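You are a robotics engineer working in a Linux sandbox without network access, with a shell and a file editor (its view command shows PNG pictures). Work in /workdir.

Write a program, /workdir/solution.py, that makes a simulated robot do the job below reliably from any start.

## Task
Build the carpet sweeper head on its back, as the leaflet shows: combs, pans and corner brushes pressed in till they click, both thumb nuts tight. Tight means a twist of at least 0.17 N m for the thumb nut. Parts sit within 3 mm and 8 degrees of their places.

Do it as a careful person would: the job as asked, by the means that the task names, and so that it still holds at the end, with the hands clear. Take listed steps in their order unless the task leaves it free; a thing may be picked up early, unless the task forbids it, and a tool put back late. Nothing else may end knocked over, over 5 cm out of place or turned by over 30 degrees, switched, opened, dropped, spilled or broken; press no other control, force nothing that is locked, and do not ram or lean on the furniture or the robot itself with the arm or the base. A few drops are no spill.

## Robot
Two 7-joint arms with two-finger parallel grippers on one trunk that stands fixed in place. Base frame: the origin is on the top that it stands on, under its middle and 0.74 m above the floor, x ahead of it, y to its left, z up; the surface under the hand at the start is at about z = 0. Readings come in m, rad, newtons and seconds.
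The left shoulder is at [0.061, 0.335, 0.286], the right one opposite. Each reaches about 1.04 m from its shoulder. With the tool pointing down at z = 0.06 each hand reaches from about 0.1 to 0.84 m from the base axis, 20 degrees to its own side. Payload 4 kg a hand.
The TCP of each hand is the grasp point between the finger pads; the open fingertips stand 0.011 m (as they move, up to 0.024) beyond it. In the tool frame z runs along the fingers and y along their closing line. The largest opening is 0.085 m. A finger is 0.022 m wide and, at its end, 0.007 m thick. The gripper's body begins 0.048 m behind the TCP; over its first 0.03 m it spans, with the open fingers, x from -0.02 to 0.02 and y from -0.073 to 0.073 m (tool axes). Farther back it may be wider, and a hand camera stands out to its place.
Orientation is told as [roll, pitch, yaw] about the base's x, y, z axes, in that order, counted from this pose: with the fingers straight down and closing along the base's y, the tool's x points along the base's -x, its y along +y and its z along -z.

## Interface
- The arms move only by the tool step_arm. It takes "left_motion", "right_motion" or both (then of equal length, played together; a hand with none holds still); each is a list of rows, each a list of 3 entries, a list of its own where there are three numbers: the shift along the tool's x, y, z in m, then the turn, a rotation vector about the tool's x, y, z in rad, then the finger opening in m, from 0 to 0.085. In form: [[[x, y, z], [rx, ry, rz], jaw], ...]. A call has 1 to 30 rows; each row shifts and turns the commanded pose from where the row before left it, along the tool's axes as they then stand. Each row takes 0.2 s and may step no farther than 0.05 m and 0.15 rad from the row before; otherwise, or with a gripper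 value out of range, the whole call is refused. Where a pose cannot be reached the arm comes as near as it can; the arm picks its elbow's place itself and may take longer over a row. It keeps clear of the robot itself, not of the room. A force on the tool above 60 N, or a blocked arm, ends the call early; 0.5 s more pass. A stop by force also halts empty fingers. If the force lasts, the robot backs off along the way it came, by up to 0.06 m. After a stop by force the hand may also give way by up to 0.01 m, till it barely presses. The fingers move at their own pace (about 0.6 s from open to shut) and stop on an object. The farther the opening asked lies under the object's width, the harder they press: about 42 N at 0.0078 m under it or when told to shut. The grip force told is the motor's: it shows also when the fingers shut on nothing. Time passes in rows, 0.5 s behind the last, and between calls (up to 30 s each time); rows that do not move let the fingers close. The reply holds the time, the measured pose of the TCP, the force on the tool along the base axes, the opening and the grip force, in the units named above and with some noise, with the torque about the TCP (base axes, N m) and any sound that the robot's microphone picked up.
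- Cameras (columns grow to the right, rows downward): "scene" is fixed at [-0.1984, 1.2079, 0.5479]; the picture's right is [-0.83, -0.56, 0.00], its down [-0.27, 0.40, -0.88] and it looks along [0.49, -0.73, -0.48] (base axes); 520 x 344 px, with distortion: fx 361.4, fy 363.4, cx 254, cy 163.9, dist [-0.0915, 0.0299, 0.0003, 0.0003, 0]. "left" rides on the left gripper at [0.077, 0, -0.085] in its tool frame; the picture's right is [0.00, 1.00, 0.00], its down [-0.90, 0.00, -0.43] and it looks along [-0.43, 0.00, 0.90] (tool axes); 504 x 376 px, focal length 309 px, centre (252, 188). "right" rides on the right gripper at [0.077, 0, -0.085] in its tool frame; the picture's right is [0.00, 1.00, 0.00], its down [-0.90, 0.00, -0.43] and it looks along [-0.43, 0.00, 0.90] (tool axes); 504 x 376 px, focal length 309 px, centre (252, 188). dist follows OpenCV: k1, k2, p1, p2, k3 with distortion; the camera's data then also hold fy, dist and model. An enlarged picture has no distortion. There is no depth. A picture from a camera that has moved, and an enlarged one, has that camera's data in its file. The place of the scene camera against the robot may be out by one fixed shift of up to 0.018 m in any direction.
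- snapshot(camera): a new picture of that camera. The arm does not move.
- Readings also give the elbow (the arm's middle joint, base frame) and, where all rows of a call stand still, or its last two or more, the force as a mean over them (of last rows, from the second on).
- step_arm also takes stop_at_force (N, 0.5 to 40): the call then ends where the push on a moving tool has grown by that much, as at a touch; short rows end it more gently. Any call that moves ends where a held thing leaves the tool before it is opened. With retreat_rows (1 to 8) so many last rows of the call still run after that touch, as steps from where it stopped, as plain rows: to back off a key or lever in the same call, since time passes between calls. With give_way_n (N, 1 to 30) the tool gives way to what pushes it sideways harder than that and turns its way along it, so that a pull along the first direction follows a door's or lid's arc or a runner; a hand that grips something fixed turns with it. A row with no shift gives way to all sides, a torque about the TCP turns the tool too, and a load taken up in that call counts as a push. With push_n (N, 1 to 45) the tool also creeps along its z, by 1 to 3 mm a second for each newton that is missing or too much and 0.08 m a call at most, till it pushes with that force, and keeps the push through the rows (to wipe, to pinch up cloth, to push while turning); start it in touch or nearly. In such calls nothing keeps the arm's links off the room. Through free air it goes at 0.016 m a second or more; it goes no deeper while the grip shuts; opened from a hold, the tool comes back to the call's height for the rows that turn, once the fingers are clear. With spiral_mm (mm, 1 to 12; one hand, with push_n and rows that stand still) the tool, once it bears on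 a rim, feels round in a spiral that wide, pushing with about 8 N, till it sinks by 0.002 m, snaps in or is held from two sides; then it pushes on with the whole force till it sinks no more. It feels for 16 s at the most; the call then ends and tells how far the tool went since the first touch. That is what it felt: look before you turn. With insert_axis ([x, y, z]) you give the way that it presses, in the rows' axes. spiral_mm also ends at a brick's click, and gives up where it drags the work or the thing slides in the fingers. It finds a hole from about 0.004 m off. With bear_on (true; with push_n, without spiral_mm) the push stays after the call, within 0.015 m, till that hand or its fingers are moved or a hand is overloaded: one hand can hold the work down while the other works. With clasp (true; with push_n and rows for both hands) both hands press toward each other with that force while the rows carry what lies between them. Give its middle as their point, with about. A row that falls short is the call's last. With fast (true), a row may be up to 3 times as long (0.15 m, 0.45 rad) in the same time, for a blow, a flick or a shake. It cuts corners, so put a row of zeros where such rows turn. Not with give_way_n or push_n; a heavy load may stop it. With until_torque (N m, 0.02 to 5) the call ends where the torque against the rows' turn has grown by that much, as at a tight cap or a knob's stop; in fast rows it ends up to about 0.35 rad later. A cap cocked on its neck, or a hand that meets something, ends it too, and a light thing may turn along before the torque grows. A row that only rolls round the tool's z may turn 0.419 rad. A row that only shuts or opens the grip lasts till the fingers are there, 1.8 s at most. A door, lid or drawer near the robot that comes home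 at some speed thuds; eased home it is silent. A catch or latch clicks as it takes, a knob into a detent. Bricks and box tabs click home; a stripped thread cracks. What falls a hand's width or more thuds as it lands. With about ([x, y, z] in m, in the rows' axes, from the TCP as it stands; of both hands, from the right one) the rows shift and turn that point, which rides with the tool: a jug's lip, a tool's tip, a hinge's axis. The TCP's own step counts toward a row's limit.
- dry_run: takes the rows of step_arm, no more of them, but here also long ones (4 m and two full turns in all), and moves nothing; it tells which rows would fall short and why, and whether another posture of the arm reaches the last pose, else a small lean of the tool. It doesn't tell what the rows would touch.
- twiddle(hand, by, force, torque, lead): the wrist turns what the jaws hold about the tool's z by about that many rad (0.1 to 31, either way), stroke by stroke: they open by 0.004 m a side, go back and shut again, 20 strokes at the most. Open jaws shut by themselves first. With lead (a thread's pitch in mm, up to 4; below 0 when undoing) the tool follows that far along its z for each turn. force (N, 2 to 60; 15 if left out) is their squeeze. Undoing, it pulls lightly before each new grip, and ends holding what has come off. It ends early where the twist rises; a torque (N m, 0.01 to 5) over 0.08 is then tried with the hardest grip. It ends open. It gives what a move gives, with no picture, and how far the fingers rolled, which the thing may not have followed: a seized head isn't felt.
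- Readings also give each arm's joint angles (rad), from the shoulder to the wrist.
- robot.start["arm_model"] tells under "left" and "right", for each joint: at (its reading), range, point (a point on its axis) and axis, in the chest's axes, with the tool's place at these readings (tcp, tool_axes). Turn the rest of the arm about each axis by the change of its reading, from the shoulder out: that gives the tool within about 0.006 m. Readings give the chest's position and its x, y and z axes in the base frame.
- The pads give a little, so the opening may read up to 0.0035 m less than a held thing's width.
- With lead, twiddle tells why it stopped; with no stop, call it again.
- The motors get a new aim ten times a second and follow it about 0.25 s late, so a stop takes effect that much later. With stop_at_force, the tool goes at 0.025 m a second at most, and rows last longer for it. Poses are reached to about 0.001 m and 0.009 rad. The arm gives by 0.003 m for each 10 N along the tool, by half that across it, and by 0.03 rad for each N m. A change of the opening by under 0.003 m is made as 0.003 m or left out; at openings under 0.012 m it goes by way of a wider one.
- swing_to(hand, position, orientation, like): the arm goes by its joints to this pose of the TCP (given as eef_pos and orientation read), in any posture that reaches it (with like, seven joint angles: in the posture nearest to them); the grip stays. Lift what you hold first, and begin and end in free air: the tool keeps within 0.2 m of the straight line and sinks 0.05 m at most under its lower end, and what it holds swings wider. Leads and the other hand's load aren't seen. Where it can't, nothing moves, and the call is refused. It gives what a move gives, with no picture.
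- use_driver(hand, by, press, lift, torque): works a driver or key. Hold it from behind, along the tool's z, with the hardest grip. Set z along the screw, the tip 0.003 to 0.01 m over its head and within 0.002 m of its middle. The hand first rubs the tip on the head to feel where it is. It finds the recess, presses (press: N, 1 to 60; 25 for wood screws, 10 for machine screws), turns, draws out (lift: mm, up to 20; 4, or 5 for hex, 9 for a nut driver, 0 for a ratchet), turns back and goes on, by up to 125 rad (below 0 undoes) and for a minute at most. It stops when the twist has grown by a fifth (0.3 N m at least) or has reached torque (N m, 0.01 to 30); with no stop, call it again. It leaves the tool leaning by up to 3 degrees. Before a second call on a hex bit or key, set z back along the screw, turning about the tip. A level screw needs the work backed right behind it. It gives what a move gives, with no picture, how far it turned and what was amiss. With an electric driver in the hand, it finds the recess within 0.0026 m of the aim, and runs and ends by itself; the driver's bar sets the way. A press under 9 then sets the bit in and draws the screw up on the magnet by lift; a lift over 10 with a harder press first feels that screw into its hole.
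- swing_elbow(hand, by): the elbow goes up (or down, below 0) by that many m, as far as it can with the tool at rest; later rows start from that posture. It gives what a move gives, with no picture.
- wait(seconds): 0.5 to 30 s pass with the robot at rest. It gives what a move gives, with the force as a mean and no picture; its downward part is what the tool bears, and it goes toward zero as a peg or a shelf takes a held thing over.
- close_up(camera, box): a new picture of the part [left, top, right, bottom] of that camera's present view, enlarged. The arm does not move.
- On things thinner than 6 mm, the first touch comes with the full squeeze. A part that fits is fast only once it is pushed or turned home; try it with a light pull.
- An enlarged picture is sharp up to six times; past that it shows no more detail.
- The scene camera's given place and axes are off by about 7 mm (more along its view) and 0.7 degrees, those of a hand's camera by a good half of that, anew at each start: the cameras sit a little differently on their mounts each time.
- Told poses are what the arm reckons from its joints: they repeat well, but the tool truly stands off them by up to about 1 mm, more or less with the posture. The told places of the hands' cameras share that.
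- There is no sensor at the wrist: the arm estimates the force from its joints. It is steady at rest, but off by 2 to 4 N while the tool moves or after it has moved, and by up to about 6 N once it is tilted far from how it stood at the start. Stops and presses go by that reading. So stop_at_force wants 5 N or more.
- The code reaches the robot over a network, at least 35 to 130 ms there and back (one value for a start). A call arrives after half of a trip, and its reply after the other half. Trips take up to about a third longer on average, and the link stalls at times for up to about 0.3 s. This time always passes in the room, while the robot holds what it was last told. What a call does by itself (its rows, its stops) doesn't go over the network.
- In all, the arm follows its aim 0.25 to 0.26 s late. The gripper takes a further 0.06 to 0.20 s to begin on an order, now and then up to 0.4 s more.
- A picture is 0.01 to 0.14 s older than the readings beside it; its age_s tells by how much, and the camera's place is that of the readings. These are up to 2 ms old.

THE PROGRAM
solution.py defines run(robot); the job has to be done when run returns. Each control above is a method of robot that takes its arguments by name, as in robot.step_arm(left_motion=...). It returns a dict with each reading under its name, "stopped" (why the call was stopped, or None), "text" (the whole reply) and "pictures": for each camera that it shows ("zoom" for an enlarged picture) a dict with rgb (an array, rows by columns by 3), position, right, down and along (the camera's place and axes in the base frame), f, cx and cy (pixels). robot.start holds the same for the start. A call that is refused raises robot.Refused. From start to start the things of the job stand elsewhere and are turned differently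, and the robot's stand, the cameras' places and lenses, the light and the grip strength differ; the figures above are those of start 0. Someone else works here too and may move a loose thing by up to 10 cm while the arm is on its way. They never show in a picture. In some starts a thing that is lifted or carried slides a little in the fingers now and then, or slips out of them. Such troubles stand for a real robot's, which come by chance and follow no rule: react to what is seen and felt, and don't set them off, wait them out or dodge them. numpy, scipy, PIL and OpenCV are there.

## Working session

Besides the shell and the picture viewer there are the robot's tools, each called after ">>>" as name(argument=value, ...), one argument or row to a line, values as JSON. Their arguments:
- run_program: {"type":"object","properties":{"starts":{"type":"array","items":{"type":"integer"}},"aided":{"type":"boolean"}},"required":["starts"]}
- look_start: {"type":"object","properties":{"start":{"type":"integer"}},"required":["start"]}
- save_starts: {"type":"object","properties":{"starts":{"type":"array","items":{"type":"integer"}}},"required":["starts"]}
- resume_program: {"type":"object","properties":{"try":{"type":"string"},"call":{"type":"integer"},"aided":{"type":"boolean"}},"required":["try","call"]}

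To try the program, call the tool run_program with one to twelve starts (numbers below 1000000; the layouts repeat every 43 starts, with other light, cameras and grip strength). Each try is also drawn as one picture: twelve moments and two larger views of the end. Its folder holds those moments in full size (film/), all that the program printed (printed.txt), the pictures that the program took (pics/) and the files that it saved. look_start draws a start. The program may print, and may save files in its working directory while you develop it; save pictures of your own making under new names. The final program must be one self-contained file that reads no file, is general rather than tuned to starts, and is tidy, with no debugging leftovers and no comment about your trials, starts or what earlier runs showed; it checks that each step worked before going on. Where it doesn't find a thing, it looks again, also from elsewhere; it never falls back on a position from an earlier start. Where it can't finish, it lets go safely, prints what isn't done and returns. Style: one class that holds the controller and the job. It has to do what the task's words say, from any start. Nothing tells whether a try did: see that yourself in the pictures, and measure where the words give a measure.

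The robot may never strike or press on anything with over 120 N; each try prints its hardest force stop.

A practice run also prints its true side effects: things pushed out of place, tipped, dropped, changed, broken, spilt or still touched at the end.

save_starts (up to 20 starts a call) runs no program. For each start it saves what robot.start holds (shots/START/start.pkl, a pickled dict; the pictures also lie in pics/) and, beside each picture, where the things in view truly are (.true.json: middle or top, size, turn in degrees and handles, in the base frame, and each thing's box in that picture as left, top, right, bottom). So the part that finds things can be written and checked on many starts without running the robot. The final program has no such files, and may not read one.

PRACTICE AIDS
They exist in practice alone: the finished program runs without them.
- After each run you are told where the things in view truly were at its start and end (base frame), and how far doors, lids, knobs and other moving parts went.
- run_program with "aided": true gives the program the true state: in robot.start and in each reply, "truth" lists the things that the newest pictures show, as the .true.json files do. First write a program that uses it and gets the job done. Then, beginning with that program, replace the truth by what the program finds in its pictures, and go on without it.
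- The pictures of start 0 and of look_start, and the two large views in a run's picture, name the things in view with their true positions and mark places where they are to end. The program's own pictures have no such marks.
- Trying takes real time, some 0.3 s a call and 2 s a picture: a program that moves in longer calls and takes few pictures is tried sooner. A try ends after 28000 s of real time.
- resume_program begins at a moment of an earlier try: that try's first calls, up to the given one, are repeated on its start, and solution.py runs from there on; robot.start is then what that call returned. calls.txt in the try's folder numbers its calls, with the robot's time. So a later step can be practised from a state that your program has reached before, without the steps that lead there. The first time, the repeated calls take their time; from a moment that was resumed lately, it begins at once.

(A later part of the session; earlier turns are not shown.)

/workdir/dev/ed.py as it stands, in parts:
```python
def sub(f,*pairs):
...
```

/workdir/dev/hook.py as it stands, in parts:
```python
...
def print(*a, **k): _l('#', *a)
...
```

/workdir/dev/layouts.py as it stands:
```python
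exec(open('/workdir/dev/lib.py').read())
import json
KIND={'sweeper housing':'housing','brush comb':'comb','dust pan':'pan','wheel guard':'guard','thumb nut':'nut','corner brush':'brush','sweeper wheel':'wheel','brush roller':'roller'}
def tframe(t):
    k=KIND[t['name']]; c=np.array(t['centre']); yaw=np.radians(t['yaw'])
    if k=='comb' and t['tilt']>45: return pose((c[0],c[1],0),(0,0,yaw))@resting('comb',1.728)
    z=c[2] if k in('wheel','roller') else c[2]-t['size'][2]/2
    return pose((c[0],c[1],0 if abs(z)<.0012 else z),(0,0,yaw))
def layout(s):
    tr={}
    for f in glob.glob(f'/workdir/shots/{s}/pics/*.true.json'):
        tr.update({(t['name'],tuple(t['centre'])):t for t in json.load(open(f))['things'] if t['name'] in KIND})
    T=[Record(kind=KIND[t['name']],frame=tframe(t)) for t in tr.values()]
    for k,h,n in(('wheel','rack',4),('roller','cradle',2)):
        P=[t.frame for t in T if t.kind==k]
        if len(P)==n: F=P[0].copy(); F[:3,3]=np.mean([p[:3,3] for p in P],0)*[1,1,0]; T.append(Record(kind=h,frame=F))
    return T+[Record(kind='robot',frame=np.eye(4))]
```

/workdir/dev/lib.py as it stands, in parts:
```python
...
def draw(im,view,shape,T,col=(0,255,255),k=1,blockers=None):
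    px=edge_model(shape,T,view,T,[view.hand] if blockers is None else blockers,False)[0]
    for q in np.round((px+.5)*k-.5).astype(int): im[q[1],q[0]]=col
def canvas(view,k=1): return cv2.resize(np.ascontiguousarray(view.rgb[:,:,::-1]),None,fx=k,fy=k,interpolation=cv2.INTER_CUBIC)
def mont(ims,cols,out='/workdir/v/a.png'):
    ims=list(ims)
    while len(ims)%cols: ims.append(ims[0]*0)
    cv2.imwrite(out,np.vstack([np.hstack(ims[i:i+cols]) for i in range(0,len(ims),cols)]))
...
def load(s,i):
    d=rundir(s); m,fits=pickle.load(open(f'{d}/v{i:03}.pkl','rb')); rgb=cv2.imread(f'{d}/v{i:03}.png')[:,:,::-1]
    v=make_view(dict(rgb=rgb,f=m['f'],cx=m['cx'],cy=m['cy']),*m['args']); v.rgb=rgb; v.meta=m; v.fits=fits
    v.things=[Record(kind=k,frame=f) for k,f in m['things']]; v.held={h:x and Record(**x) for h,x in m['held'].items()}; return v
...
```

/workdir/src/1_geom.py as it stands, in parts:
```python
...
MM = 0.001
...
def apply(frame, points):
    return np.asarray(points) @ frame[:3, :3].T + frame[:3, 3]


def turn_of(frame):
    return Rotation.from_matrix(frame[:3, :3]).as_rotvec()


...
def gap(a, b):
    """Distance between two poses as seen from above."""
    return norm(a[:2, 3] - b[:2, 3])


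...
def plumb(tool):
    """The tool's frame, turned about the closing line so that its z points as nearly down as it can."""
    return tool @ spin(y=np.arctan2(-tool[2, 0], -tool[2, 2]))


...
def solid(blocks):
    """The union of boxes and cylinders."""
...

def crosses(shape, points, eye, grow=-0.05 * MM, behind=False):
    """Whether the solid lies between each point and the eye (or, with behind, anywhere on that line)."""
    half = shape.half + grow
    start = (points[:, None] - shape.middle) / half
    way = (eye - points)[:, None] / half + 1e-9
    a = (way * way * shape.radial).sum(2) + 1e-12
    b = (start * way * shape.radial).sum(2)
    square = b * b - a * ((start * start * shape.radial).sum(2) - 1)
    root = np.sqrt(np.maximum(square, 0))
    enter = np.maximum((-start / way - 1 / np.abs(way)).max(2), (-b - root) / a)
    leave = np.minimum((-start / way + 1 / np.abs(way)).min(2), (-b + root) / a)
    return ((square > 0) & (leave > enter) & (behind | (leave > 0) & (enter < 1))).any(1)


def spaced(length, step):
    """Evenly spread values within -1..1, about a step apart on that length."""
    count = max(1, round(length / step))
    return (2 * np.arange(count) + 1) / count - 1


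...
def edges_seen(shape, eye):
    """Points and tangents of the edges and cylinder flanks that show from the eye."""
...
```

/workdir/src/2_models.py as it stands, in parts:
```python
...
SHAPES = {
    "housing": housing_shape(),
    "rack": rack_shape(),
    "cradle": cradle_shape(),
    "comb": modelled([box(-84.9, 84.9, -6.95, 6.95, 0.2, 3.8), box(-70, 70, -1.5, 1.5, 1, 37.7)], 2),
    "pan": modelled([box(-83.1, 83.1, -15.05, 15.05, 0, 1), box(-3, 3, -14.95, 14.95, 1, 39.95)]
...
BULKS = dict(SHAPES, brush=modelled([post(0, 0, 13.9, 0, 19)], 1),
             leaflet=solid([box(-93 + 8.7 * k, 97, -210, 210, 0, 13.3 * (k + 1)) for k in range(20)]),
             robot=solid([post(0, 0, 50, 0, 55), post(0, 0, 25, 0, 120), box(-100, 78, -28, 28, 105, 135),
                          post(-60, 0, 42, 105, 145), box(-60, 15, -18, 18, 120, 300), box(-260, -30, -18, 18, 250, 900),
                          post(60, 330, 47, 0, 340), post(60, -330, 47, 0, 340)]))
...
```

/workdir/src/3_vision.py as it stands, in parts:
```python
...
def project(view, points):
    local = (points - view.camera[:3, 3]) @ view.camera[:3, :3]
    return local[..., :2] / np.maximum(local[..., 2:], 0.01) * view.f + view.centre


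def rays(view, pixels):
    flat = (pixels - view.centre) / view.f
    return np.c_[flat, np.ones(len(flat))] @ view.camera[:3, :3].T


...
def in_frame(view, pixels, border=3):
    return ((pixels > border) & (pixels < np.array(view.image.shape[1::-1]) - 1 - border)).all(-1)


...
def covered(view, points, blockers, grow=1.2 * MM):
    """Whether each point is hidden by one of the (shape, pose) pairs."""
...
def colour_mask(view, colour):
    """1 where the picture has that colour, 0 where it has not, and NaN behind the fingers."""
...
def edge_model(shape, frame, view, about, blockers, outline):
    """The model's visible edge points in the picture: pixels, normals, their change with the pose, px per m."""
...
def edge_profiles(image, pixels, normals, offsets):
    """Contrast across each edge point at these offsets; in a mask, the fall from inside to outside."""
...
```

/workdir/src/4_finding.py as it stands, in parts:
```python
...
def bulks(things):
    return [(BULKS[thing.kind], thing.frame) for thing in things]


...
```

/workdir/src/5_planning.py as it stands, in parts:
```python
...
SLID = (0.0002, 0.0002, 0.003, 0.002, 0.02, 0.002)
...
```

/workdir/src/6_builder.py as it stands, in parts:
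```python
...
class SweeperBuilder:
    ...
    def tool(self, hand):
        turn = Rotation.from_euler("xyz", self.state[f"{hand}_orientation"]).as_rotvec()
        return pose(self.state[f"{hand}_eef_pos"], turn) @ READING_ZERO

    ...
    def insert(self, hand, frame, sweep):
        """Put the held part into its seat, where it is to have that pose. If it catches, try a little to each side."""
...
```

```bash
cd /workdir; for f in hook lib x_data t_slide hold resume ed brief show multi crop build; do echo "=== $f"; cat dev/$f.py; done; cat dev/tr.sh
```

```text
=== hook


# ================= dev hook
import sys as _sys, pickle as _pk, time as _tm, traceback as _tb, io as _io
_log = open('log.txt', 'w'); _out = _sys.stdout; _print = print; _N = [0, 0]; _B = [None]
np.set_printoptions(precision=2, suppress=True, linewidth=220)
def _l(*a): _print(*a, file=_log, flush=True)
def print(*a, **k): _l('#', *a)
def _who():
    f = _sys._getframe(2); n = []
    while f and f.f_code.co_name not in ('run', '_run'): n.append(f.f_code.co_name); f = f.f_back
    return '/'.join([x for x in n[::-1] if x not in ('call', 'move', 'go', 'ask', 'persist', 'fill_a_seat', 'fetch', 'deliver', 'look', 'look_from', 'fit_edges', 'measure', '<genexpr>')][-3:])
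class _Robot:
    def __init__(s, r): s._r = r; s.start = r.start; s.Refused = r.Refused
    def __getattr__(s, name):
        def f(**k):
            t0 = _tm.time(); r = getattr(s._r, name)(**k); _N[0] += 1
            if 'time' in r and 'left_eef_pos' in r:
                h = k.get('hand') or ('left' if 'left_motion' in k else 'right')
                extra = [x for x in r['text'].split('\n') if not x.startswith(('left', 'right', 'chest', 'time', 'truth')) and x]
                known = ('eef_pos', 'orientation', 'ft_force', 'mean force', 'torque', 'opening', 'grip_force', 'joint angles', 'elbow', "z of")
                extra += [x for x in r['text'].split('\n') if x.startswith(('left', 'right')) and not x.split(':')[0].endswith(known)]
                _l(f"c{_N[0]} t{r['time']:.0f} {h[0]} {_who()} n{len(k.get(h + '_motion', []))}", np.round(np.array(r[h + '_eef_pos']) * 1e3, 1), 'F', r.get(h + '_mean force', r[h + '_ft_force']),
                   f"o{r[h + '_opening'] * 1e3:.1f} g{r[h + '_grip_force']:.0f}", ' | '.join(extra)[:330])
            elif name == 'dry_run' and 'fall short' in r['text']: _l(f'c{_N[0]} dry', _who(), r['text'][:260])
            s.truth = r.get('truth')
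            return r
        return f
def _state(b):
    S = [s for step in LEAFLET for s in step]; T = b.things + [x for x in b.held.values() if x]; ix = lambda L, x: None if x is None else [i for i, y in enumerate(L) if y is x][0]
    if b.housing is None or not any(t is b.housing for t in T): return None
    return dict(T=[dict(vars(t), base=ix(T, t.base), seat=ix(S, t.seat), goal=ix(S, getattr(t, 'goal', None))) for t in T], n=len(b.things), held={h: ix(T, x) for h, x in b.held.items()},
                jaw=dict(b.jaw), mount=dict(b.mount), home=b.home, housing=ix(T, b.housing))
_lower = SweeperBuilder.lower
def _lw(b, hand, seated, sweep):
    r = _lower(b, hand, seated, sweep); print('   lower', b.held[hand].kind, r, np.round((b.tool(hand) - seated)[:3, 3] * 1e3, 1)); return r
SweeperBuilder.lower = _lw
_mv = make_view
def make_view(picture, *a):
    v = _mv(picture, *a); v.rgb = picture['rgb']; _N[1] += 1; v.id = _N[1]; v.fits = []; b = _B[0]; _flush()
    v.meta = dict(who=_who(), call=_N[0], args=a, f=picture['f'], cx=picture['cx'], cy=picture['cy'], truth=getattr(b.robot, 'truth', None),
                  things=[(t.kind, t.frame.copy()) for t in b.things], held={h: x and dict(kind=x.kind, tool_part=x.tool_part, width=x.width) for h, x in b.held.items()},
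                  state=_state(b))
    _B[1:] = [v]; _l(f'c{_N[0]} view {v.id}', v.meta['who']); return v
def _flush():
    for v in _B[1:]:
        cv2.imwrite(f'v{v.id:03}.png', v.rgb[:, :, ::-1]); _pk.dump((v.meta, v.fits), open(f'v{v.id:03}.pkl', 'wb'))
_al = align
def align(shape, frame, view, spread, about=None, blockers=None, mask=None):
    f, q = _al(shape, frame, view, spread, about, blockers, mask); w = _who()
    if 'fit_blob' not in w and 'sightings' not in w:
        kind = ([k for k, s in SHAPES.items() if s is shape] + ['?'])[0]; A = pose(frame[:3, 3]) if about is None else about; d = inv(A) @ f @ inv(frame) @ A
        _l(f"   fit {kind}{'' if mask is None or kind == 'brush' else ' mask'} q{q:.2f}", np.round(d[:3, 3] * 1e3, 1), np.round(np.degrees(turn_of(d)), 1))
        if (mask is None or kind == 'brush') and kind != '?': view.fits.append((kind, f, q, edge_model(shape, f, view, f, [view.hand] if blockers is None else blockers, False)[0].astype(np.float32)))
    return f, q
def run(robot):
    b = _B[0] = SweeperBuilder(_Robot(robot)); t0 = _tm.time()
    try:
        if '_dev' in globals(): _dev(b)
        else: b.run()
    except Exception: _l(_tb.format_exc()); _print(_tb.format_exc()[-400:])
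    _flush(); _l('END', round(_tm.time() - t0), 'cpu', round(_tm.process_time()))
    _print(''.join([x for x in open('log.txt') if x.startswith('#') and not x.startswith('#   ')][-6:])[-420:], 'real', round(_tm.time() - t0))
=== lib
import glob,pickle,time,sys,os
for _f in sorted(glob.glob('/workdir/src/[0-9]*.py')): exec(compile(open(_f).read(),_f,'exec')) if _f[13]<'6' else None
np.set_printoptions(precision=2,suppress=True,linewidth=200)
def oldview(f,mount=NOMINAL_MOUNT):
    p,tr=pickle.load(open(f,'rb')); T=np.eye(4); T[:3,3],T[:3,:3]=p['tool']
    v=make_view(p,T,mount,0.085); v.truth=tr; v.rgb=p['rgb']; return v
def draw(im,view,shape,T,col=(0,255,255),k=1,blockers=None):
    px=edge_model(shape,T,view,T,[view.hand] if blockers is None else blockers,False)[0]
    for q in np.round((px+.5)*k-.5).astype(int): im[q[1],q[0]]=col
def canvas(view,k=1): return cv2.resize(np.ascontiguousarray(view.rgb[:,:,::-1]),None,fx=k,fy=k,interpolation=cv2.INTER_CUBIC)
def mont(ims,cols,out='/workdir/v/a.png'):
    ims=list(ims)
    while len(ims)%cols: ims.append(ims[0]*0)
    cv2.imwrite(out,np.vstack([np.hstack(ims[i:i+cols]) for i in range(0,len(ims),cols)]))
def calview(s,h,i):
    v=oldview(f'/workdir/runs/007_start{s}/s_{h}{i}.pkl'); T0=v.tool; v.camera=NOMINAL_MOUNT
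    T,q=align(OPEN_PADS,np.eye(4),v,[.004]*3+[.007]*3,about=NOMINAL_MOUNT,blockers=[]); v.camera=T0@inv(T)@NOMINAL_MOUNT; return v
def rundir(s): return sorted(glob.glob(f'/workdir/runs/*_start{s}'))[-1] if '_' not in str(s) else f'/workdir/runs/{s}'
def load(s,i):
    d=rundir(s); m,fits=pickle.load(open(f'{d}/v{i:03}.pkl','rb')); rgb=cv2.imread(f'{d}/v{i:03}.png')[:,:,::-1]
    v=make_view(dict(rgb=rgb,f=m['f'],cx=m['cx'],cy=m['cy']),*m['args']); v.rgb=rgb; v.meta=m; v.fits=fits
    v.things=[Record(kind=k,frame=f) for k,f in m['things']]; v.held={h:x and Record(**x) for h,x in m['held'].items()}; return v
def state(s,i):
    """things, held, housing, overview, views of a run at view i"""
    v=load(s,i); st=v.meta['state']; S=[x for step in LEAFLET for x in step]; T=[Record(**t) for t in st['T']]; g=lambda L,i: None if i is None else L[i]
    for t in T: t.base,t.seat,t.goal=g(T,t.base),g(S,t.seat),g(S,t.goal)
    ov=[load(s,k) for k in range(1,9)]
    for k,o in enumerate(ov): o.camera=o.tool@st['mount']['left' if k<4 else 'right']
    return Record(view=v,things=T[:st['n']],held={h:g(T,i) for h,i in st['held'].items()},housing=T[st['housing']],home=st['home'],overview=ov,mount=st['mount'])
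=== x_data
# dev: after a slip, take extra views centred on the true place of the part
_NAME={'comb':'brush comb','pan':'dust pan','guard':'wheel guard','nut':'thumb nut','brush':'corner brush','wheel':'sweeper wheel','roller':'brush roller','housing':'sweeper housing'}
_lose=SweeperBuilder.lose
def _ls(b,thing,how="is not in its place"):
    thing.slipped='slipped' in how; _lose(b,thing,how)
SweeperBuilder.lose=_ls
def _true(b,thing):
    known=[apply(t.frame,(BULKS[t.kind].low+BULKS[t.kind].high)/2) for t in b.placed() if t.kind==thing.kind]
    c=[t for t in b.robot.truth or [] if t['name']==_NAME[thing.kind] and all(norm(np.array(t['centre'])-k)>.012 for k in known) and not any(t['centre']==o for o in _SEEN)]
    return min(c,key=lambda t:norm(np.array(t['centre'])-thing.frame[:3,3]),default=None)
_SEEN=[]
def data_views(b,thing):
    p=thing.frame[:3,3]; hands=lambda p:sorted(HANDS,key=lambda hand:abs(norm(p[:2]-SHOULDER[hand][:2])-0.42))
    h=hands(p)[0]; t=None
    for tool in [eye_over(h,p,.43)]+[lookout(h,x) for x in BEARINGS]:
        try: b.look_from(h,tool)
        except Trouble: continue
        t=_true(b,thing)
        if t: break
    print('DROP',thing.kind,'from',np.round(thing.frame[:3,3]*1e3),t and {k:t[k] for k in('centre','yaw','tilt','size') if k in t},'view',_N[1])
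    if not t: return None
    p=np.array(t['centre']); h=hands(p)[0]; r=p[:2]-SHOULDER[h][:2]; r/=norm(r); s=np.array([-r[1],r[0]])
    for d in (0*r,.11*s-.03*r,-.11*s-.03*r):
        for z in (.27,.33,.39):
            tool=eye_over(h,np.r_[p[:2]+d,0],z)
            if clearance(apply(tool,b.swept(h)),b.placed()).min()>.02:
                try: b.look_from(h,tool); break
                except Trouble: pass
    return t
_fa=SweeperBuilder.find_again
def _find(b,thing):
    if getattr(thing,'slipped',0): thing.slipped=0; data_views(b,thing)
    return _fa(b,thing)
SweeperBuilder.find_again=_find
=== t_slide
exec(open('/workdir/dev/lib.py').read())
from collections import defaultdict
def pairs(runs):
    for d in runs:
        run=os.path.basename(d); n=len(glob.glob(d+'/v*.pkl')); ref=None
        for i in range(9,n+1):
            m,f=pickle.load(open(f'{d}/v{i:03}.pkl','rb'))
            if m['who'].endswith('grip'): ref=i
            elif m['who']=='insert/take_aim' and ref==i-1: yield run,ref,i
if __name__=='__main__':
  R=defaultdict(list)
  for run,a,b in pairs(sorted(glob.glob('/workdir/runs/016_*'))):
    v=load(run,b); h=[x for x in v.held.values() if x][0]; E=v.tool@h.tool_part; A=plumb(v.tool); o=[]
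    for g in (1,2.2):
        v.image=cv2.GaussianBlur((v.rgb/255.).astype('f4')**g,(0,0),.7); v.image*=np.median(v.rgb)/np.median(v.image) if g>1 else 255
        F,q=fit_edges(h.kind,E,v,SLID,[v.hand],A); d=inv(A)@F@inv(E)@A; o+=[d[2,3]*1e3,np.degrees(turn_of(d)[1])]
    R[h.kind].append((run[9:]+':'+str(b),o))
  for k,x in R.items():
    X=np.array([o for _,o in x]); print(k,len(X),'median',np.median(X,0),'mad',np.median(abs(X-np.median(X,0)),0)*1.5,' big:',' '.join(f'{n}({o[0]:.1f},{o[1]:.1f})' for n,o in x if abs(o[0])>1.2 or abs(o[1])>1.5))
=== hold
exec(open('/workdir/dev/lib.py').read())
run=sys.argv[1]
for i in range(int(sys.argv[2]),int(sys.argv[3])+1):
    v=load(run,i); h=[x for x in v.held.values() if x]; H=[f for f in v.fits if f[0]=='housing']
    tr=[t for t in v.meta['truth'] or [] if t['name']=='sweeper housing']
    s=f"{i} {v.meta['who'][:16]:16}"
    if h:
        f=[f for f in v.fits if f[0]==h[0].kind]; A=inv(plumb(v.tool))@v.tool@h[0].tool_part
        s+=f" lean{np.degrees(np.arccos(-v.tool[2,2])):.0f} had {A[:3,3]*1e3} pitch {np.degrees(np.arcsin(A[2,0])):.1f}"
        if f: A=inv(plumb(v.tool))@f[-1][1]; s+=f" fit {A[:3,3]*1e3} {np.degrees(np.arcsin(A[2,0])):.1f} q{f[-1][2]:.2f}"
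    if H: s+=f" H {H[0][1][:3,3]*1e3} {np.degrees(turn_of(H[0][1])[2]):.1f}"
    if tr: s+=f" true {np.array(tr[0]['centre'][:2])*1e3} {tr[0]['yaw']}"
    print(s)
=== resume
"""resume.py RUN VIEW [script.py] : build solution.py that restores the builder's state of that view and runs _exp(b) (or goes on with the job)."""
import sys,pickle,base64,subprocess,glob,cv2
sys.path.insert(0,'/workdir/dev'); from lib import rundir
d=rundir(sys.argv[1]); i=int(sys.argv[2]); L=lambda k:pickle.load(open(f'{d}/v{k:03}.pkl','rb'))[0]
m=L(i); st=m['state']; st['overview']=[]
for k in range(1,9):
    o=L(k); st['overview'].append((cv2.imencode('.jpg',cv2.imread(f'{d}/v{k:03}.png')[:,:,::-1],[1,90])[1].tobytes(),(o['args'][0],st['mount']['left' if k<5 else 'right'],o['args'][2]),o['f'],o['cx'],o['cy']))
open('/tmp/_res.py','w').write(f"import base64\n_S=_pk.loads(base64.b64decode({base64.b64encode(pickle.dumps(st))!r}))\n"+open('/workdir/dev/restore.py').read()+(open(sys.argv[3]).read() if len(sys.argv)>3 else ''))
subprocess.run(['python3','/workdir/dev/build.py','/tmp/_res.py']); print('try',d,'call',m['call'])
=== ed
def sub(f,*pairs):
    import glob
    f=glob.glob(f'/workdir/src/{f}_*.py')[0] if isinstance(f,int) else f
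    s=open(f).read()
    for a,b in zip(pairs[::2],pairs[1::2]):
        if isinstance(a,tuple):
            i=s.index(a[0]); j=s.index(a[1],i) if a[1] else len(s); s=s[:i]+b+s[j:]
        else:
            assert a in s,a; s=s.replace(a,b)
    open(f,'w').write(s)
=== brief
import sys,re,glob
d=sorted(glob.glob(f'/workdir/runs/*_start{sys.argv[1]}'))[-1] if '_' not in sys.argv[1] else '/workdir/runs/'+sys.argv[1]
a=int(sys.argv[2]) if len(sys.argv)>2 else 0; b=int(sys.argv[3]) if len(sys.argv)>3 else 10**6; c=0
for l in open(d+'/log.txt'):
    m=re.match(r'c(\d+)',l); c=int(m[1]) if m else c
    if not a<=c<=b: continue
    l=l.rstrip().replace("the force on the tool changed by as much as was asked; the commanded pose now lies on the row's line, as far along as the tool got","TOUCH").replace('stopped in row','row').replace(' (left hand)','').replace(' (right hand)','').replace('; the commanded pose is now the measured one','')
    l=re.sub(r' +',' ',l)
    if len(sys.argv)>4 and not re.search(sys.argv[4],l): continue
    print(l[:400] if m or l[:1]=='#' else f'  {l[:200]}')
=== show
import sys,pickle,cv2,numpy as np,glob
# show.py run cols scale ids...
d=glob.glob(f'/workdir/runs/*{sys.argv[1]}')[-1] if not sys.argv[1][0].isdigit() or '_' in sys.argv[1] else sorted(glob.glob(f'/workdir/runs/*_start{sys.argv[1]}'))[-1]
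cols=int(sys.argv[2]);k=float(sys.argv[3]);ims=[]
for a in sys.argv[4:]:
  r=a.rstrip('r').split('-')
  for i in range(int(r[0]),int(r[-1])+1):
    im=cv2.resize(cv2.imread(f'{d}/v{i:03}.png'),None,fx=k,fy=k,interpolation=cv2.INTER_CUBIC if k>1 else cv2.INTER_AREA); m,fits=pickle.load(open(f'{d}/v{i:03}.pkl','rb'))
    if not a.endswith('r'):
      for kind,f,q,px in fits:
        for p in np.round((px+.5)*k-.5).astype(int): im[p[1],p[0]]=(255,255,0) if kind in('housing','rack','cradle') else (255,0,255) if kind in('comb','nut') else (0,255,255)
    cv2.putText(im,f"{i} {m['who']} "+' '.join(f'{x[0]}{x[2]:.2f}' for x in fits),(2,10),0,.4,(255,255,255),1); ims.append(im)
while len(ims)%cols: ims.append(ims[0]*0)
cv2.imwrite('/workdir/v/a.png',np.vstack([np.hstack(ims[i:i+cols]) for i in range(0,len(ims),cols)]))
=== multi
import sys,subprocess,cv2,numpy as np
# multi.py cols scale run:id ...
ims=[]
for a in sys.argv[3:]:
    r,i=a.split(':'); subprocess.run(['python3','/workdir/dev/show.py',r,'1',sys.argv[2],i]); ims.append(cv2.imread('/workdir/v/a.png'))
c=int(sys.argv[1])
while len(ims)%c: ims.append(ims[0]*0)
cv2.imwrite('/workdir/v/a.png',np.vstack([np.hstack(ims[i:i+c]) for i in range(0,len(ims),c)]))
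=== crop
import sys; sys.path.insert(0,'/workdir/dev')
from lib import *
# crop.py start kind halfwidth scale cols ids
s,kind,h,k,cols=sys.argv[1],sys.argv[2],int(sys.argv[3]),float(sys.argv[4]),int(sys.argv[5]); ims=[]
for a in sys.argv[6:]:
  r=a.rstrip('r').split('-')
  for i in range(int(r[0]),int(r[-1])+1):
    v=load(s,i); f=[x for x in v.fits if x[0]==kind]
    c=project(v,f[-1][1][:3,3]) if f else np.array([252,188]); x0=int(np.clip(c[0]-h,0,504-2*h)); y0=int(np.clip(c[1]-h,0,376-2*h))
    im=cv2.resize(np.clip((v.rgb[y0:y0+2*h,x0:x0+2*h,::-1]/255.)**.7*290,0,255).astype('u1'),None,fx=k,fy=k,interpolation=cv2.INTER_CUBIC)
    if not a.endswith('r'):
      for kd,F,q,px in v.fits:
        for p in np.round((px-[x0,y0]+.5)*k-.5).astype(int):
            if (p>=0).all() and (p<len(im)-1).all(): im[p[1]:p[1]+2,p[0]:p[0]+2]=(255,255,0) if kd!=kind else (255,0,255)
    cv2.putText(im,f"{i} {v.meta['who'][:12]}",(2,12),0,.45,(255,255,255),1); ims.append(im)
mont(ims,cols)
=== build
import glob,sys
s=''.join(open(f).read().rstrip('\n')+'\n\n\n' for f in sorted(glob.glob('/workdir/src/[0-9]*.py'))).rstrip('\n')+'\n'
if 'final' not in sys.argv:
    s+=open('/workdir/dev/hook.py').read()
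    for f in sys.argv[1:]: s+='\n'+open(f).read()
compile(s,'solution.py','exec'); open('/workdir/solution.py','w').write(s); print(len(s.splitlines()),'lines')
#!/bin/bash
# tr.sh RUNNO [maxlines] : troubles of each start, repeats folded
for d in runs/$1_start*; do echo "== ${d#runs/}"; awk '/^c[0-9]/{c=$1} /view [0-9]/{v=$3} /^# (Trouble|DROP|Not done|INJ)|Traceback/{s=$0; sub(/^# (Trouble: )?/,"",s); if(s==last){n++}else{if(n)print "     x" n+1; n=0; print c,"v" v,s}; last=s} END{if(n)print "     x" n+1}' $d/log.txt | head -${2:-12} | cut -c1-170; done
```

```bash
cd /workdir; cat > /tmp/e.py <<'EOF'
import sys; sys.path.insert(0,'/workdir/dev')
from ed import sub
sub(3, "    if outline:\n", "    if outline and shape.edged:\n",
"def align(", '''def traced(shape, frame, view, blockers, mask=None):
    """A model of just those edges of a thing that this picture shows, where it shows them."""
    pixels, normals, _, scale = edge_model(shape, frame, view, frame, blockers, mask is not None)
    offsets = np.arange(-4, 4.1, 0.5)
    image = view.image if mask is None else cv2.GaussianBlur(mask, (3, 3), 0.8)
    result = Record(**{**vars(shape), "edged": 0, "points": np.zeros((0, 3)), "tangents": np.zeros((0, 3))})
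    result.middle, result.half, result.radial = shape.middle[:0], shape.half[:0], shape.radial[:0]
    if len(pixels):
        strength, places = nearest_edges(edge_profiles(image, pixels, normals, offsets), offsets, np.zeros(len(pixels)), 0.8 * MM * scale)
        way = rays(view, pixels + places[:, None] * normals)
        across = np.c_[normals, 0 * places] @ view.camera[:3, :3].T
        depth = view.f / scale
        keep = strength > 6
        result.points = apply(inv(frame), view.camera[:3, 3] + way * depth[:, None])[keep]
        result.tangents = (np.cross(way, across) @ frame[:3, :3])[keep]
    return result


def align(''')
EOF
sed -n 1,5p /tmp/e.py >/dev/null; python3 - <<'EOF'
import pickle
s=pickle.load(open('/workdir/shots/0/start.pkl','rb'))
import numpy as np
np.set_printoptions(precision=3,suppress=True)
for h in ('left',):
    m=s['arm_model'][h]
    for k in m: print(k,np.array(m[k]).tolist())
EOF
cat dev/restore.py; cat dev/t_plan.py
```

```text
at [0.122, 0.41818, 0.81821, 1.46154, -0.30631, 1.39277, -2.43561]
range [[-3.05433, 3.05433], [-2.19911, 2.19911], [-3.05433, 3.05433], [0.03491, 2.53073], [-3.05433, 3.05433], [-2.04204, 2.04204], [-3.05433, 3.05433]]
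point [[0.06, 0.33, -0.1283], [0.0607, 0.3353, 0.0], [0.1462, 0.3313, 0.1923], [0.2347, 0.316, 0.3827], [0.3944, 0.4444, 0.3441], [0.4738, 0.512, 0.3254], [0.4741, 0.5119, 0.1579]]
axis [[0.0, 0.0, -1.0], [0.1218, 0.9926, 0.0], [0.403, -0.0494, 0.9139], [-0.5789, 0.7597, 0.2964], [0.7486, 0.6392, -0.1762], [-0.6494, 0.7605, -0.0004], [0.001, 0.0002, -1.0]]
slides [False, False, False, False, False, False, False]
tcp [0.4742, 0.5119, 0.0159]
tool_axes [[-1.0, -0.0007, -0.001], [-0.0007, 1.0, 0.0002], [0.001, 0.0002, -1.0]]
def _dev(b):
    S=[s for step in LEAFLET for s in step]; T=[Record(**t) for t in _S['T']]; g=lambda L,i: None if i is None else L[i]
    for t in T: t.base,t.seat,t.goal=g(T,t.base),g(S,t.seat),g(S,t.goal)
    b.things=T[:_S['n']]; b.held={h:g(T,i) for h,i in _S['held'].items()}; b.jaw=_S['jaw']; b.mount=_S['mount']; b.home=_S['home']; b.housing=T[_S['housing']]
    for png,a,f,cx,cy in _S['overview']:
        b.overview.append(_mv(dict(rgb=cv2.imdecode(np.frombuffer(png,'u1'),1),f=f,cx=cx,cy=cy),*a))
    b.call('wait',seconds=0.5)
    if '_exp' in globals(): _exp(b)
    else: b.survey=lambda:None; b.run()
exec(open('/workdir/dev/layouts.py').read())
print({k:len(v) for k,v in GRIPS.items()})
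for s in map(int,sys.argv[1:]):
    T=[new_thing(t.kind,t.frame) for t in layout(s)]; H=[t for t in T if t.kind=='housing']
    if not H: print(s,'no housing'); continue
    H=H[0]; home=H.frame; out=[]; t0=time.time()
    T.append(new_thing('leaflet',shift(*home[:2,3])@shift(x=.31)))
    for step in LEAFLET:
        k=step[0].kind; parts=[t for t in T if t.kind==k]; o=k+':'
        r=find_room(H,home,step,[t for t in T if t is not H],[])
        if r:
            o+=f'[shift {r.shift[:2,3]*1e3} {r.hand[0]} w{r.grip.width*1e3:.0f} c{r.cost:.1f}]'
            for t in T:
                if t is H or t.base is H: t.frame=r.shift@t.frame
        for seat in step:
            p=parts.pop() if parts else None
            T=[t for t in T if t is not p]; F=H.frame@seat.place
            b=p and best_grip(k,[p.frame,F],T,ways=SEATING[k])
            if b and b.cost<np.inf: o+=b.hand[0]+(f'{b.cost:.0f}' if b.cost>3 else '')
            else:
                a=p and best_grip(k,[p.frame],T); b=best_grip(k,[F],T,ways=SEATING[k])
                n=lambda b: b.hand[0]+(f'{b.cost:.0f}' if b.cost>3 else '') if b.cost<np.inf else 'XXX'
                if p is None and b.cost<3: o+='-'
                else: o+='('+('?' if p is None else n(a))+('~' if p and p.frame[2,2]<.5 else '>')+n(b)+')'
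            if k=='nut' and b.cost<np.inf: o+=f"/{screwing_arc(b.hand,F,b.grip,T)[1]:.1f} "
            T.append(new_thing(k,F,H))
        out.append(o)
    print(s,home[:2,3],' '.join(out),f'{time.time()-t0:.0f}s',flush=True)
```

```bash
cd /workdir; cat > /tmp/e.py <<'EOF'
import sys; sys.path.insert(0,'/workdir/dev')
from ed import sub
sub(3, ("def edge_model(", "    across = across @ frame[:3, :3].T"), '''def visible_edges(shape, frame, view, blockers, outline):
    """Points on the edges of a solid or a tracing that are in sight, and the direction across each edge."""
    eye = apply(inv(frame), view.camera[:3, 3])
    is_tracing = not hasattr(shape, "middle")
    points, tangents = (shape.points, shape.tangents) if is_tracing else edges_seen(shape, eye)
    keep = in_frame(view, project(view, apply(frame, points)))
    keep[keep] = ~covered(view, apply(frame, points[keep]), blockers)
    points, across = points[keep], np.cross(tangents[keep], points[keep] - eye)
    across /= norm(across, axis=1, keepdims=True) + 1e-12
    if outline and not is_tracing:
        ahead, back = (crosses(shape, points + s * 0.7 * MM * across, eye, behind=True) for s in (1, -1))
        points, across = points[ahead != back], (across * np.where(ahead, -1, 1)[:, None])[ahead != back]
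    return apply(frame, points), across @ frame[:3, :3].T


def edge_model(shape, frame, view, about, blockers, outline):
    """The model's visible edge points in the picture: pixels, normals, their change with the pose, px per m."""
    world, across = visible_edges(shape, frame, view, blockers, outline)
''', "    across = across @ frame[:3, :3].T\n", "",
"def align(", '''def edge_peaks(image, pixels, normals):
    """Strength and offset of the edges that cross each normal near its point."""
    offsets = np.arange(-7, 7.1, 0.5)
    contrast = edge_profiles(image, pixels, normals, offsets)
    left, middle, right = contrast[:, :-2], contrast[:, 1:-1], contrast[:, 2:]
    return (middle * ((middle >= left) & (middle >= right) & (middle > 3)),
            offsets[1:-1] + 0.25 * (right - left) / np.maximum(2 * middle - left - right, 1e-3))


def nearest_edges(peaks, places, expected, slack):
    """For each point, the strength of the best edge near the expected offset, and how far it lies from there."""
    misses = np.clip(places - expected[:, None], -20, 20)
    pick = np.arange(len(peaks)), (np.sqrt(peaks) * np.exp(-(misses / slack[:, None]) ** 2)).argmax(1)
    return peaks[pick], np.where(peaks[pick] > 0, misses[pick], 0)


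def trace(shape, frame, view, blockers, mask=None):
    """A tracing of a thing: those of its edges that this picture shows, just where it shows them."""
    pixels, normals, _, scale = edge_model(shape, frame, view, frame, blockers, mask is not None)
    if not len(pixels):
        return Record(points=np.zeros((0, 3)), tangents=np.zeros((0, 3)))
    slack = np.maximum(1.5, 0.8 * MM * scale)
    strength, miss = nearest_edges(*edge_peaks(view.image if mask is None else mask, pixels, normals), 0 * scale, slack)
    way, keep = rays(view, pixels + miss[:, None] * normals), (strength > 6) & (np.abs(miss) < 1.3 * slack)
    points = view.camera[:3, 3] + way * ((apply(inv(view.camera), visible_edges(shape, frame, view, blockers, mask is not None)[0]))[:, 2:])
    return Record(points=apply(inv(frame), points)[keep],
                  tangents=np.cross(way, normals @ view.camera[:3, :2].T)[keep] @ frame[:3, :3])


def align(''',
("    offsets, rows = np.arange(-7, 7.1, 0.5), np.arange(len(pixels))", "    tolerance = np.max"), "    peaks, places = edge_peaks(image, pixels, normals)\n",
("        expected = slopes @ (change - start)", "        weight = strength /"), "        strength, miss = nearest_edges(peaks, places, slopes @ (change - start), 2 * slack * tolerance)\n",
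"    image = view.image if mask is None else cv2.GaussianBlur(mask, (3, 3), 0.8)\n", "    image = view.image if mask is None else mask\n",
"    step = offsets[1] - offsets[0]\n", "    image = image if image.ndim == 3 else cv2.GaussianBlur(image, (3, 3), 0.8)\n    step = offsets[1] - offsets[0]\n")
EOF
cp -r src /tmp/src_016; python3 /tmp/e.py
cat > dev/t_slide.py <<'EOF'
exec(open('/workdir/dev/lib.py').read())
from collections import defaultdict
def pairs(runs):
    for d in runs:
        run=os.path.basename(d); n=len(glob.glob(d+'/v*.pkl')); ref=None
        for i in range(9,n+1):
            m,f=pickle.load(open(f'{d}/v{i:03}.pkl','rb'))
            if m['who'].endswith('grip'): ref=i
            elif m['who']=='insert/take_aim' and ref==i-1: yield run,ref,i
def mk(k,v): return colour_mask(v,'greenness') if k=='brush' else None
if __name__=='__main__':
  R=defaultdict(list)
  for run,a,b in pairs(sorted(glob.glob('/workdir/runs/016_*'))):
    g=load(run,a); v=load(run,b); h=[x for x in v.held.values() if x][0]; k=h.kind
    if sys.argv[1:] and k not in sys.argv[1:]: continue
    G=g.tool@h.tool_part; oth=[t for t in g.things if t.kind!=k or gap(t.frame,G)>.01]
    tr=trace(SHAPES[k],G,g,[g.hand]+bulks(t for t in oth if gap(t.frame,G)<.25),mk(k,g))
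    E=v.tool@h.tool_part; A=plumb(v.tool)
    _,q0=align(tr,E,v,[1e-5]*6,A,None,mk(k,v))
    F,q=align(tr,E,v,SLID,A,None,mk(k,v)); d=inv(A)@F@inv(E)@A; o=[d[2,3]*1e3,np.degrees(turn_of(d)[1]),q0,q,len(tr.points)]
    R[k].append((run[9:]+':'+str(b),o))
  for k,x in R.items():
    X=np.array([o for _,o in x]); print(k,len(X),'median',np.median(X,0),'mad',np.median(abs(X-np.median(X,0)),0)*1.5,'min',X.min(0),'\n big:',' '.join(f'{n}({o[0]:.1f},{o[1]:.1f} q{o[2]:.2f}>{o[3]:.2f})' for n,o in x if abs(o[0])>.7 or abs(o[1])>.7 or o[2]<.6))
EOF
export OMP_NUM_THREADS=1; time python3 dev/t_slide.py
```

```text
comb 27 median [ -0.65   0.13   0.95   0.97 168.  ] mad [ 0.77  0.32  0.05  0.03 15.  ] min [ -2.7   -0.79   0.69   0.45 137.  ] 
 big: 0:12(-0.8,0.3 q0.97>0.96) 10:12(1.9,0.1 q0.99>0.98) 11:31(-1.9,-0.8 q0.75>0.86) 11:41(-1.1,-0.6 q0.96>0.97) 11:51(-0.5,0.7 q0.74>0.84) 13:22(-2.3,-0.5 q0.97>0.47) 2:12(-1.1,0.1 q1.00>0.99) 2:17(-1.4,-0.0 q0.98>1.00) 21:21(-2.7,-0.2 q0.90>0.45) 3:19(-1.4,-0.4 q0.87>0.91) 6:12(-1.3,-0.0 q0.93>0.95) 6:17(-1.1,0.4 q0.99>0.99) 8:19(-1.2,-0.1 q0.94>0.96) 9:14(-2.4,0.3 q0.95>0.98) 9:21(-2.4,-0.4 q0.91>0.98)
pan 24 median [ -0.03  -0.05   0.86   0.88 321.  ] mad [ 0.12  0.31  0.1   0.09 32.25] min [ -0.56  -0.58   0.06   0.68 216.  ] 
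 big: 0:35(-0.3,1.1 q0.71>0.80) 1:40(-0.6,1.6 q0.88>0.75) 38:22(16.2,0.5 q0.06>0.72) 38:27(1.8,-0.2 q0.54>0.83) 6:27(4.2,-0.6 q0.18>0.86)
wheel 43 median [ -0.14   0.23   0.87   0.89 147.  ] mad [ 0.28  0.24  0.05  0.05 10.5 ] min [ -1.12  -1.14   0.33   0.74 127.  ] 
 big: 0:105(3.5,0.2 q0.33>0.84) 0:111(-0.3,0.8 q0.76>0.80) 10:33(-1.1,0.9 q0.75>0.87) 2:32(-0.8,0.7 q0.90>0.93) 21:54(0.7,-1.1 q0.75>0.74) 38:50(0.6,-0.9 q0.82>0.81) 9:42(-0.6,0.8 q0.90>0.91)
roller 20 median [ -0.06   0.13   0.88   0.88 135.  ] mad [ 0.07  0.1   0.05  0.05 12.  ] min [ -2.01  -0.1    0.75   0.69 119.  ] 
 big: 3:71(-2.0,0.9 q0.80>0.69)
guard 16 median [  0.07  -0.1    0.94   0.93 315.  ] mad [ 0.16  0.14  0.05  0.05 42.  ] min [ -0.25  -0.62   0.49   0.69 259.  ] 
 big: 38:75(4.7,0.8 q0.49>0.69)
nut 16 median [-0.06 -0.67  0.96  0.97 97.  ] mad [0.18 0.43 0.03 0.03 8.25] min [-0.21 -1.33  0.9   0.93 79.  ] 
 big: 1:95(0.0,-1.3 q0.99>0.99) 11:114(0.3,-0.7 q0.98>0.98) 11:119(-0.1,-1.1 q0.96>1.00) 2:89(-0.2,-1.0 q0.98>0.98) 38:81(0.1,-1.1 q0.92>0.93) 6:88(0.0,-1.3 q0.93>0.96) 9:92(-0.1,-1.0 q0.90>0.96)
brush 24 median [-0.55 -0.04   nan   nan 26.  ] mad [0.54 0.29  nan  nan 3.  ] min [-2.67 -0.98   nan   nan  5.  ] 
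 big: 1:112(8.9,1.1 q0.00>1.00) 1:119(-0.9,0.2 q0.65>1.00) 1:124(-0.7,0.5 q0.82>0.89) 1:129(0.2,-1.0 q0.89>0.80) 11:129(-0.8,0.1 q0.81>0.94) 13:104(-0.8,0.0 q0.60>1.00) 2:110(-0.7,-0.3 q0.58>0.72) 21:116(-1.0,-0.0 q0.49>1.00) 6:93(-0.9,-0.1 q0.48>0.89) 6:107(-2.7,-0.4 q0.00>0.44) 6:112(-0.7,-0.1 q0.68>1.00) 9:102(-0.8,-0.3 q0.71>1.00) 9:107(-1.0,0.0 q0.68>0.90)
real	0m10.131s
user	0m9.625s
sys	0m0.400s
```

```bash
cd /workdir; cat > /tmp/t.py <<'EOF'
exec(open('/workdir/dev/lib.py').read())
ims=[]
for run,a,b in [('016_start9',13,14),('016_start6',106,107)]:
    g=load(run,a); v=load(run,b); h=[x for x in v.held.values() if x][0]; k=h.kind
    G=g.tool@h.tool_part; oth=[t for t in g.things if t.kind!=k or gap(t.frame,G)>.01]
    tr=trace(SHAPES[k],G,g,[g.hand]+bulks(t for t in oth if gap(t.frame,G)<.25),colour_mask(g,'greenness') if k=='brush' else None)
    for w in (g,v):
        im=canvas(w,2); draw(im,w,tr,w.tool@h.tool_part,(255,0,255),2); ims.append(im[:,300:700])
mont(ims,4)
EOF
python3 /tmp/t.py
```

```text
(no output)
```

View /workdir/v/a.png

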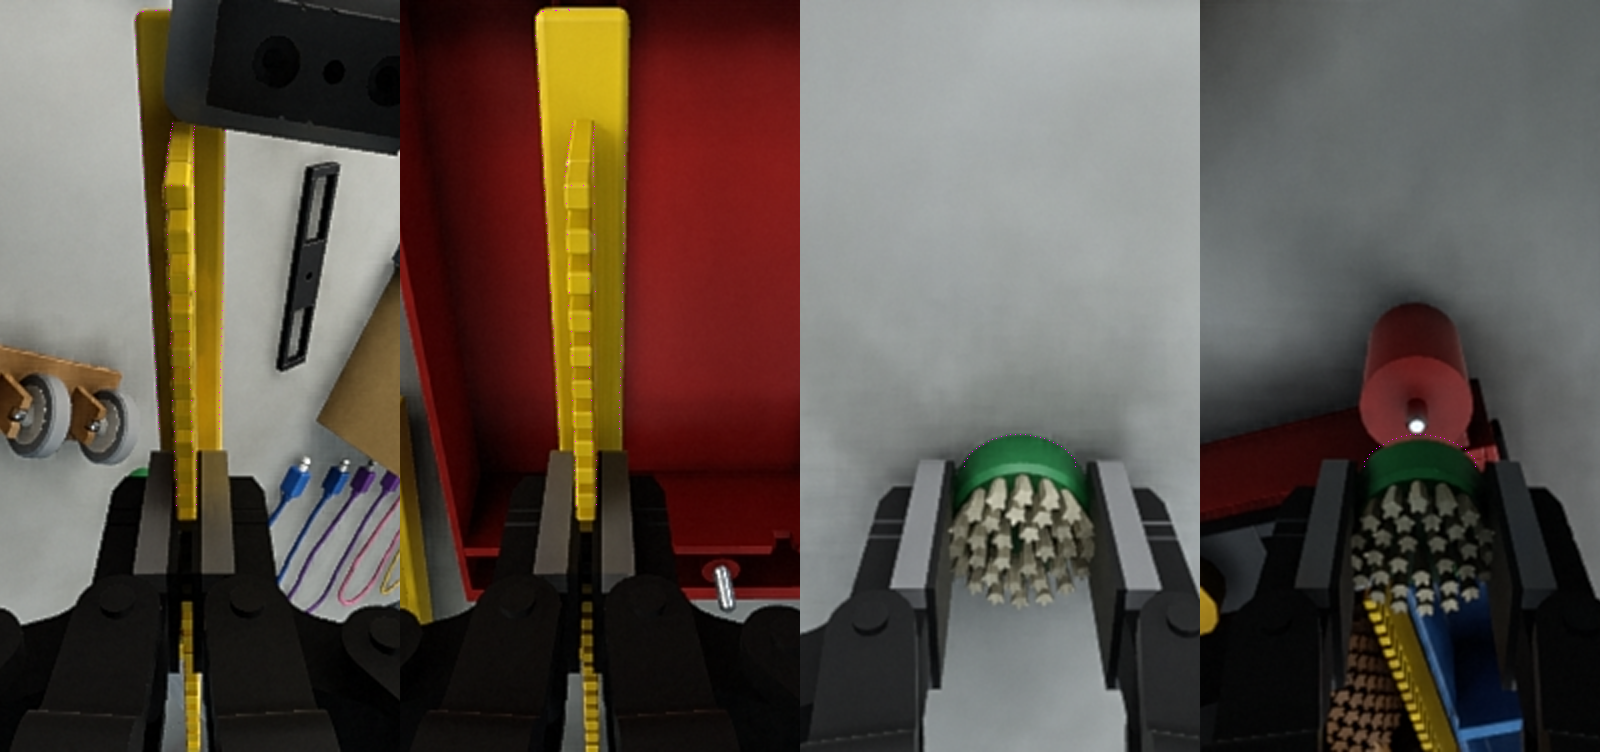

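```bash
cd /workdir; cat > /tmp/e.py <<'EOF'
import sys; sys.path.insert(0,'/workdir/dev')
from ed import sub
sub(1, ("def crosses(", "def spaced("), '''def passages(shape, points, ends, grow):
    """Where the line from each point (0) to its end (1) enters and leaves each block; NaN where it misses."""
    half = shape.half + grow
    start = (points[:, None] - shape.middle) / half
    way = (ends - points)[:, None] / half + 1e-9
    a = (way * way * shape.radial).sum(2) + 1e-12
    b = (start * way * shape.radial).sum(2)
    square = b * b - a * ((start * start * shape.radial).sum(2) - 1)
    root = np.sqrt(np.maximum(square, 0))
    enter = np.maximum((-start / way - 1 / np.abs(way)).max(2), (-b - root) / a)
    leave = np.minimum((-start / way + 1 / np.abs(way)).min(2), (-b + root) / a)
    return np.where((square > 0) & (leave > enter), (enter, leave), np.nan)


def crosses(shape, points, eye, grow=-0.05 * MM, behind=False):
    """Whether the solid lies between each point and the eye (or, with behind, anywhere on that line)."""
    enter, leave = passages(shape, points, eye, grow)
    return (np.isfinite(enter) if behind else (leave > 0) & (enter < 1)).any(1)


''')
sub(3, ("def trace(", "def align("), '''def trace(shape, frame, view, blockers):
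    """A tracing of a thing: all the edges that the picture shows on it, laid onto its solid."""
    slopes = np.stack([cv2.Sobel(view.image, -1, 1, 0), cv2.Sobel(view.image, -1, 0, 1)], -1)
    rows, columns = np.nonzero(cv2.Canny(*np.moveaxis(slopes, -1, 0).astype(np.int16).copy(), 25, 50, L2gradient=True))
    pixels, slopes = np.c_[columns, rows].astype(float), slopes[rows, columns]
    normals = slopes[np.arange(len(rows)), norm(slopes, axis=2).argmax(1)]
    normals /= norm(normals, axis=1, keepdims=True)
    misses = nearest_edges(*edge_peaks(view.image, pixels, normals), 0 * rows, 1 + 0 * rows)[1]
    way, eye = rays(view, pixels + misses[:, None] * normals), view.camera[:3, 3]
    depth = np.fmin.reduce(passages(shape, apply(inv(frame), [eye]), apply(inv(frame), eye + way), 0.6 * MM)[0], 1)
    points, tangents = eye + way * depth[:, None], np.cross(way, normals @ view.camera[:3, :2].T)
    keep = np.isfinite(depth) & (np.abs(misses) < 1)
    keep[keep] = ~covered(view, points[keep], blockers)
    return Record(points=apply(inv(frame), points[keep]), tangents=tangents[keep] @ frame[:3, :3])


''')
sub('/workdir/dev/t_slide.py', "trace(SHAPES[k],G,g,[g.hand]+bulks(t for t in oth if gap(t.frame,G)<.25),mk(k,g))","trace(BULKS[k],G,g,[g.hand]+bulks(t for t in oth if gap(t.frame,G)<.25))", "return colour_mask(v,'greenness') if k=='brush' else None","return None")
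EOF
python3 /tmp/e.py; export OMP_NUM_THREADS=1; time python3 dev/t_slide.py
```

```text
comb 27 median [  -0.04    0.12    0.89    0.89 1177.  ] mad [  0.15   0.1    0.12   0.11 135.  ] min [ -0.32  -0.36   0.68   0.68 756.  ] 
 big: 10:12(2.4,0.2 q0.80>0.95) 11:31(0.0,1.1 q0.80>0.79)
pan 24 median [   0.02   -0.04    0.85    0.86 1913.  ] mad [  0.07   0.3    0.08   0.06 316.5 ] min [  -0.11   -0.58    0.06    0.7  1389.  ] 
 big: 38:22(16.2,0.4 q0.06>0.73) 38:27(1.9,-0.4 q0.51>0.85) 6:27(4.3,-0.6 q0.20>0.90)
wheel 43 median [ -0.07   0.24   0.84   0.85 361.  ] mad [ 0.25  0.28  0.07  0.06 51.  ] min [ -0.77  -1.41   0.35   0.62 277.  ] 
 big: 0:105(3.3,0.5 q0.35>0.69) 1:51(-0.5,1.3 q0.77>0.85) 10:33(-0.8,0.5 q0.79>0.85) 13:49(-0.5,0.7 q0.85>0.89) 21:54(0.7,-1.4 q0.65>0.75) 38:38(-0.6,0.8 q0.81>0.88) 9:42(-0.3,0.8 q0.89>0.90)
roller 20 median [  -0.01    0.02    0.96    0.96 4082.  ] mad [  0.02   0.03   0.01   0.01 456.  ] min [  -0.03   -0.02    0.54    0.65 2873.  ] 
 big: 11:90(1.0,1.0 q0.54>0.65)
guard 16 median [   0.03   -0.07    0.91    0.91 1505.  ] mad [  0.23   0.13   0.07   0.07 204.  ] min [  -0.25   -0.56    0.56    0.66 1325.  ] 
 big: 38:75(4.7,0.6 q0.56>0.66)
nut 16 median [ -0.06  -0.76   0.86   0.86 295.  ] mad [ 0.22  0.44  0.08  0.07 24.  ] min [ -0.35  -1.48   0.58   0.59 240.  ] 
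 big: 1:95(-0.1,-1.3 q0.85>0.85) 11:114(0.4,-0.8 q0.87>0.88) 11:119(-0.2,-1.1 q0.58>0.59) 13:94(-0.2,-0.7 q0.90>0.90) 2:89(-0.2,-1.1 q0.90>0.91) 2:95(0.4,-0.7 q0.76>0.77) 38:81(0.1,-1.3 q0.75>0.74) 6:83(0.1,-0.9 q0.84>0.85) 6:88(-0.0,-1.4 q0.80>0.77) 9:92(-0.1,-1.5 q0.77>0.83)
brush 24 median [  -0.01   -0.02    0.89    0.89 1215.  ] mad [  0.06   0.23   0.03   0.04 141.  ] min [ -3.23  -0.42   0.46   0.57 765.  ] 
 big: 6:107(-3.2,1.5 q0.46>0.57)
real	0m18.893s
user	0m19.108s
sys	0m0.600s
```

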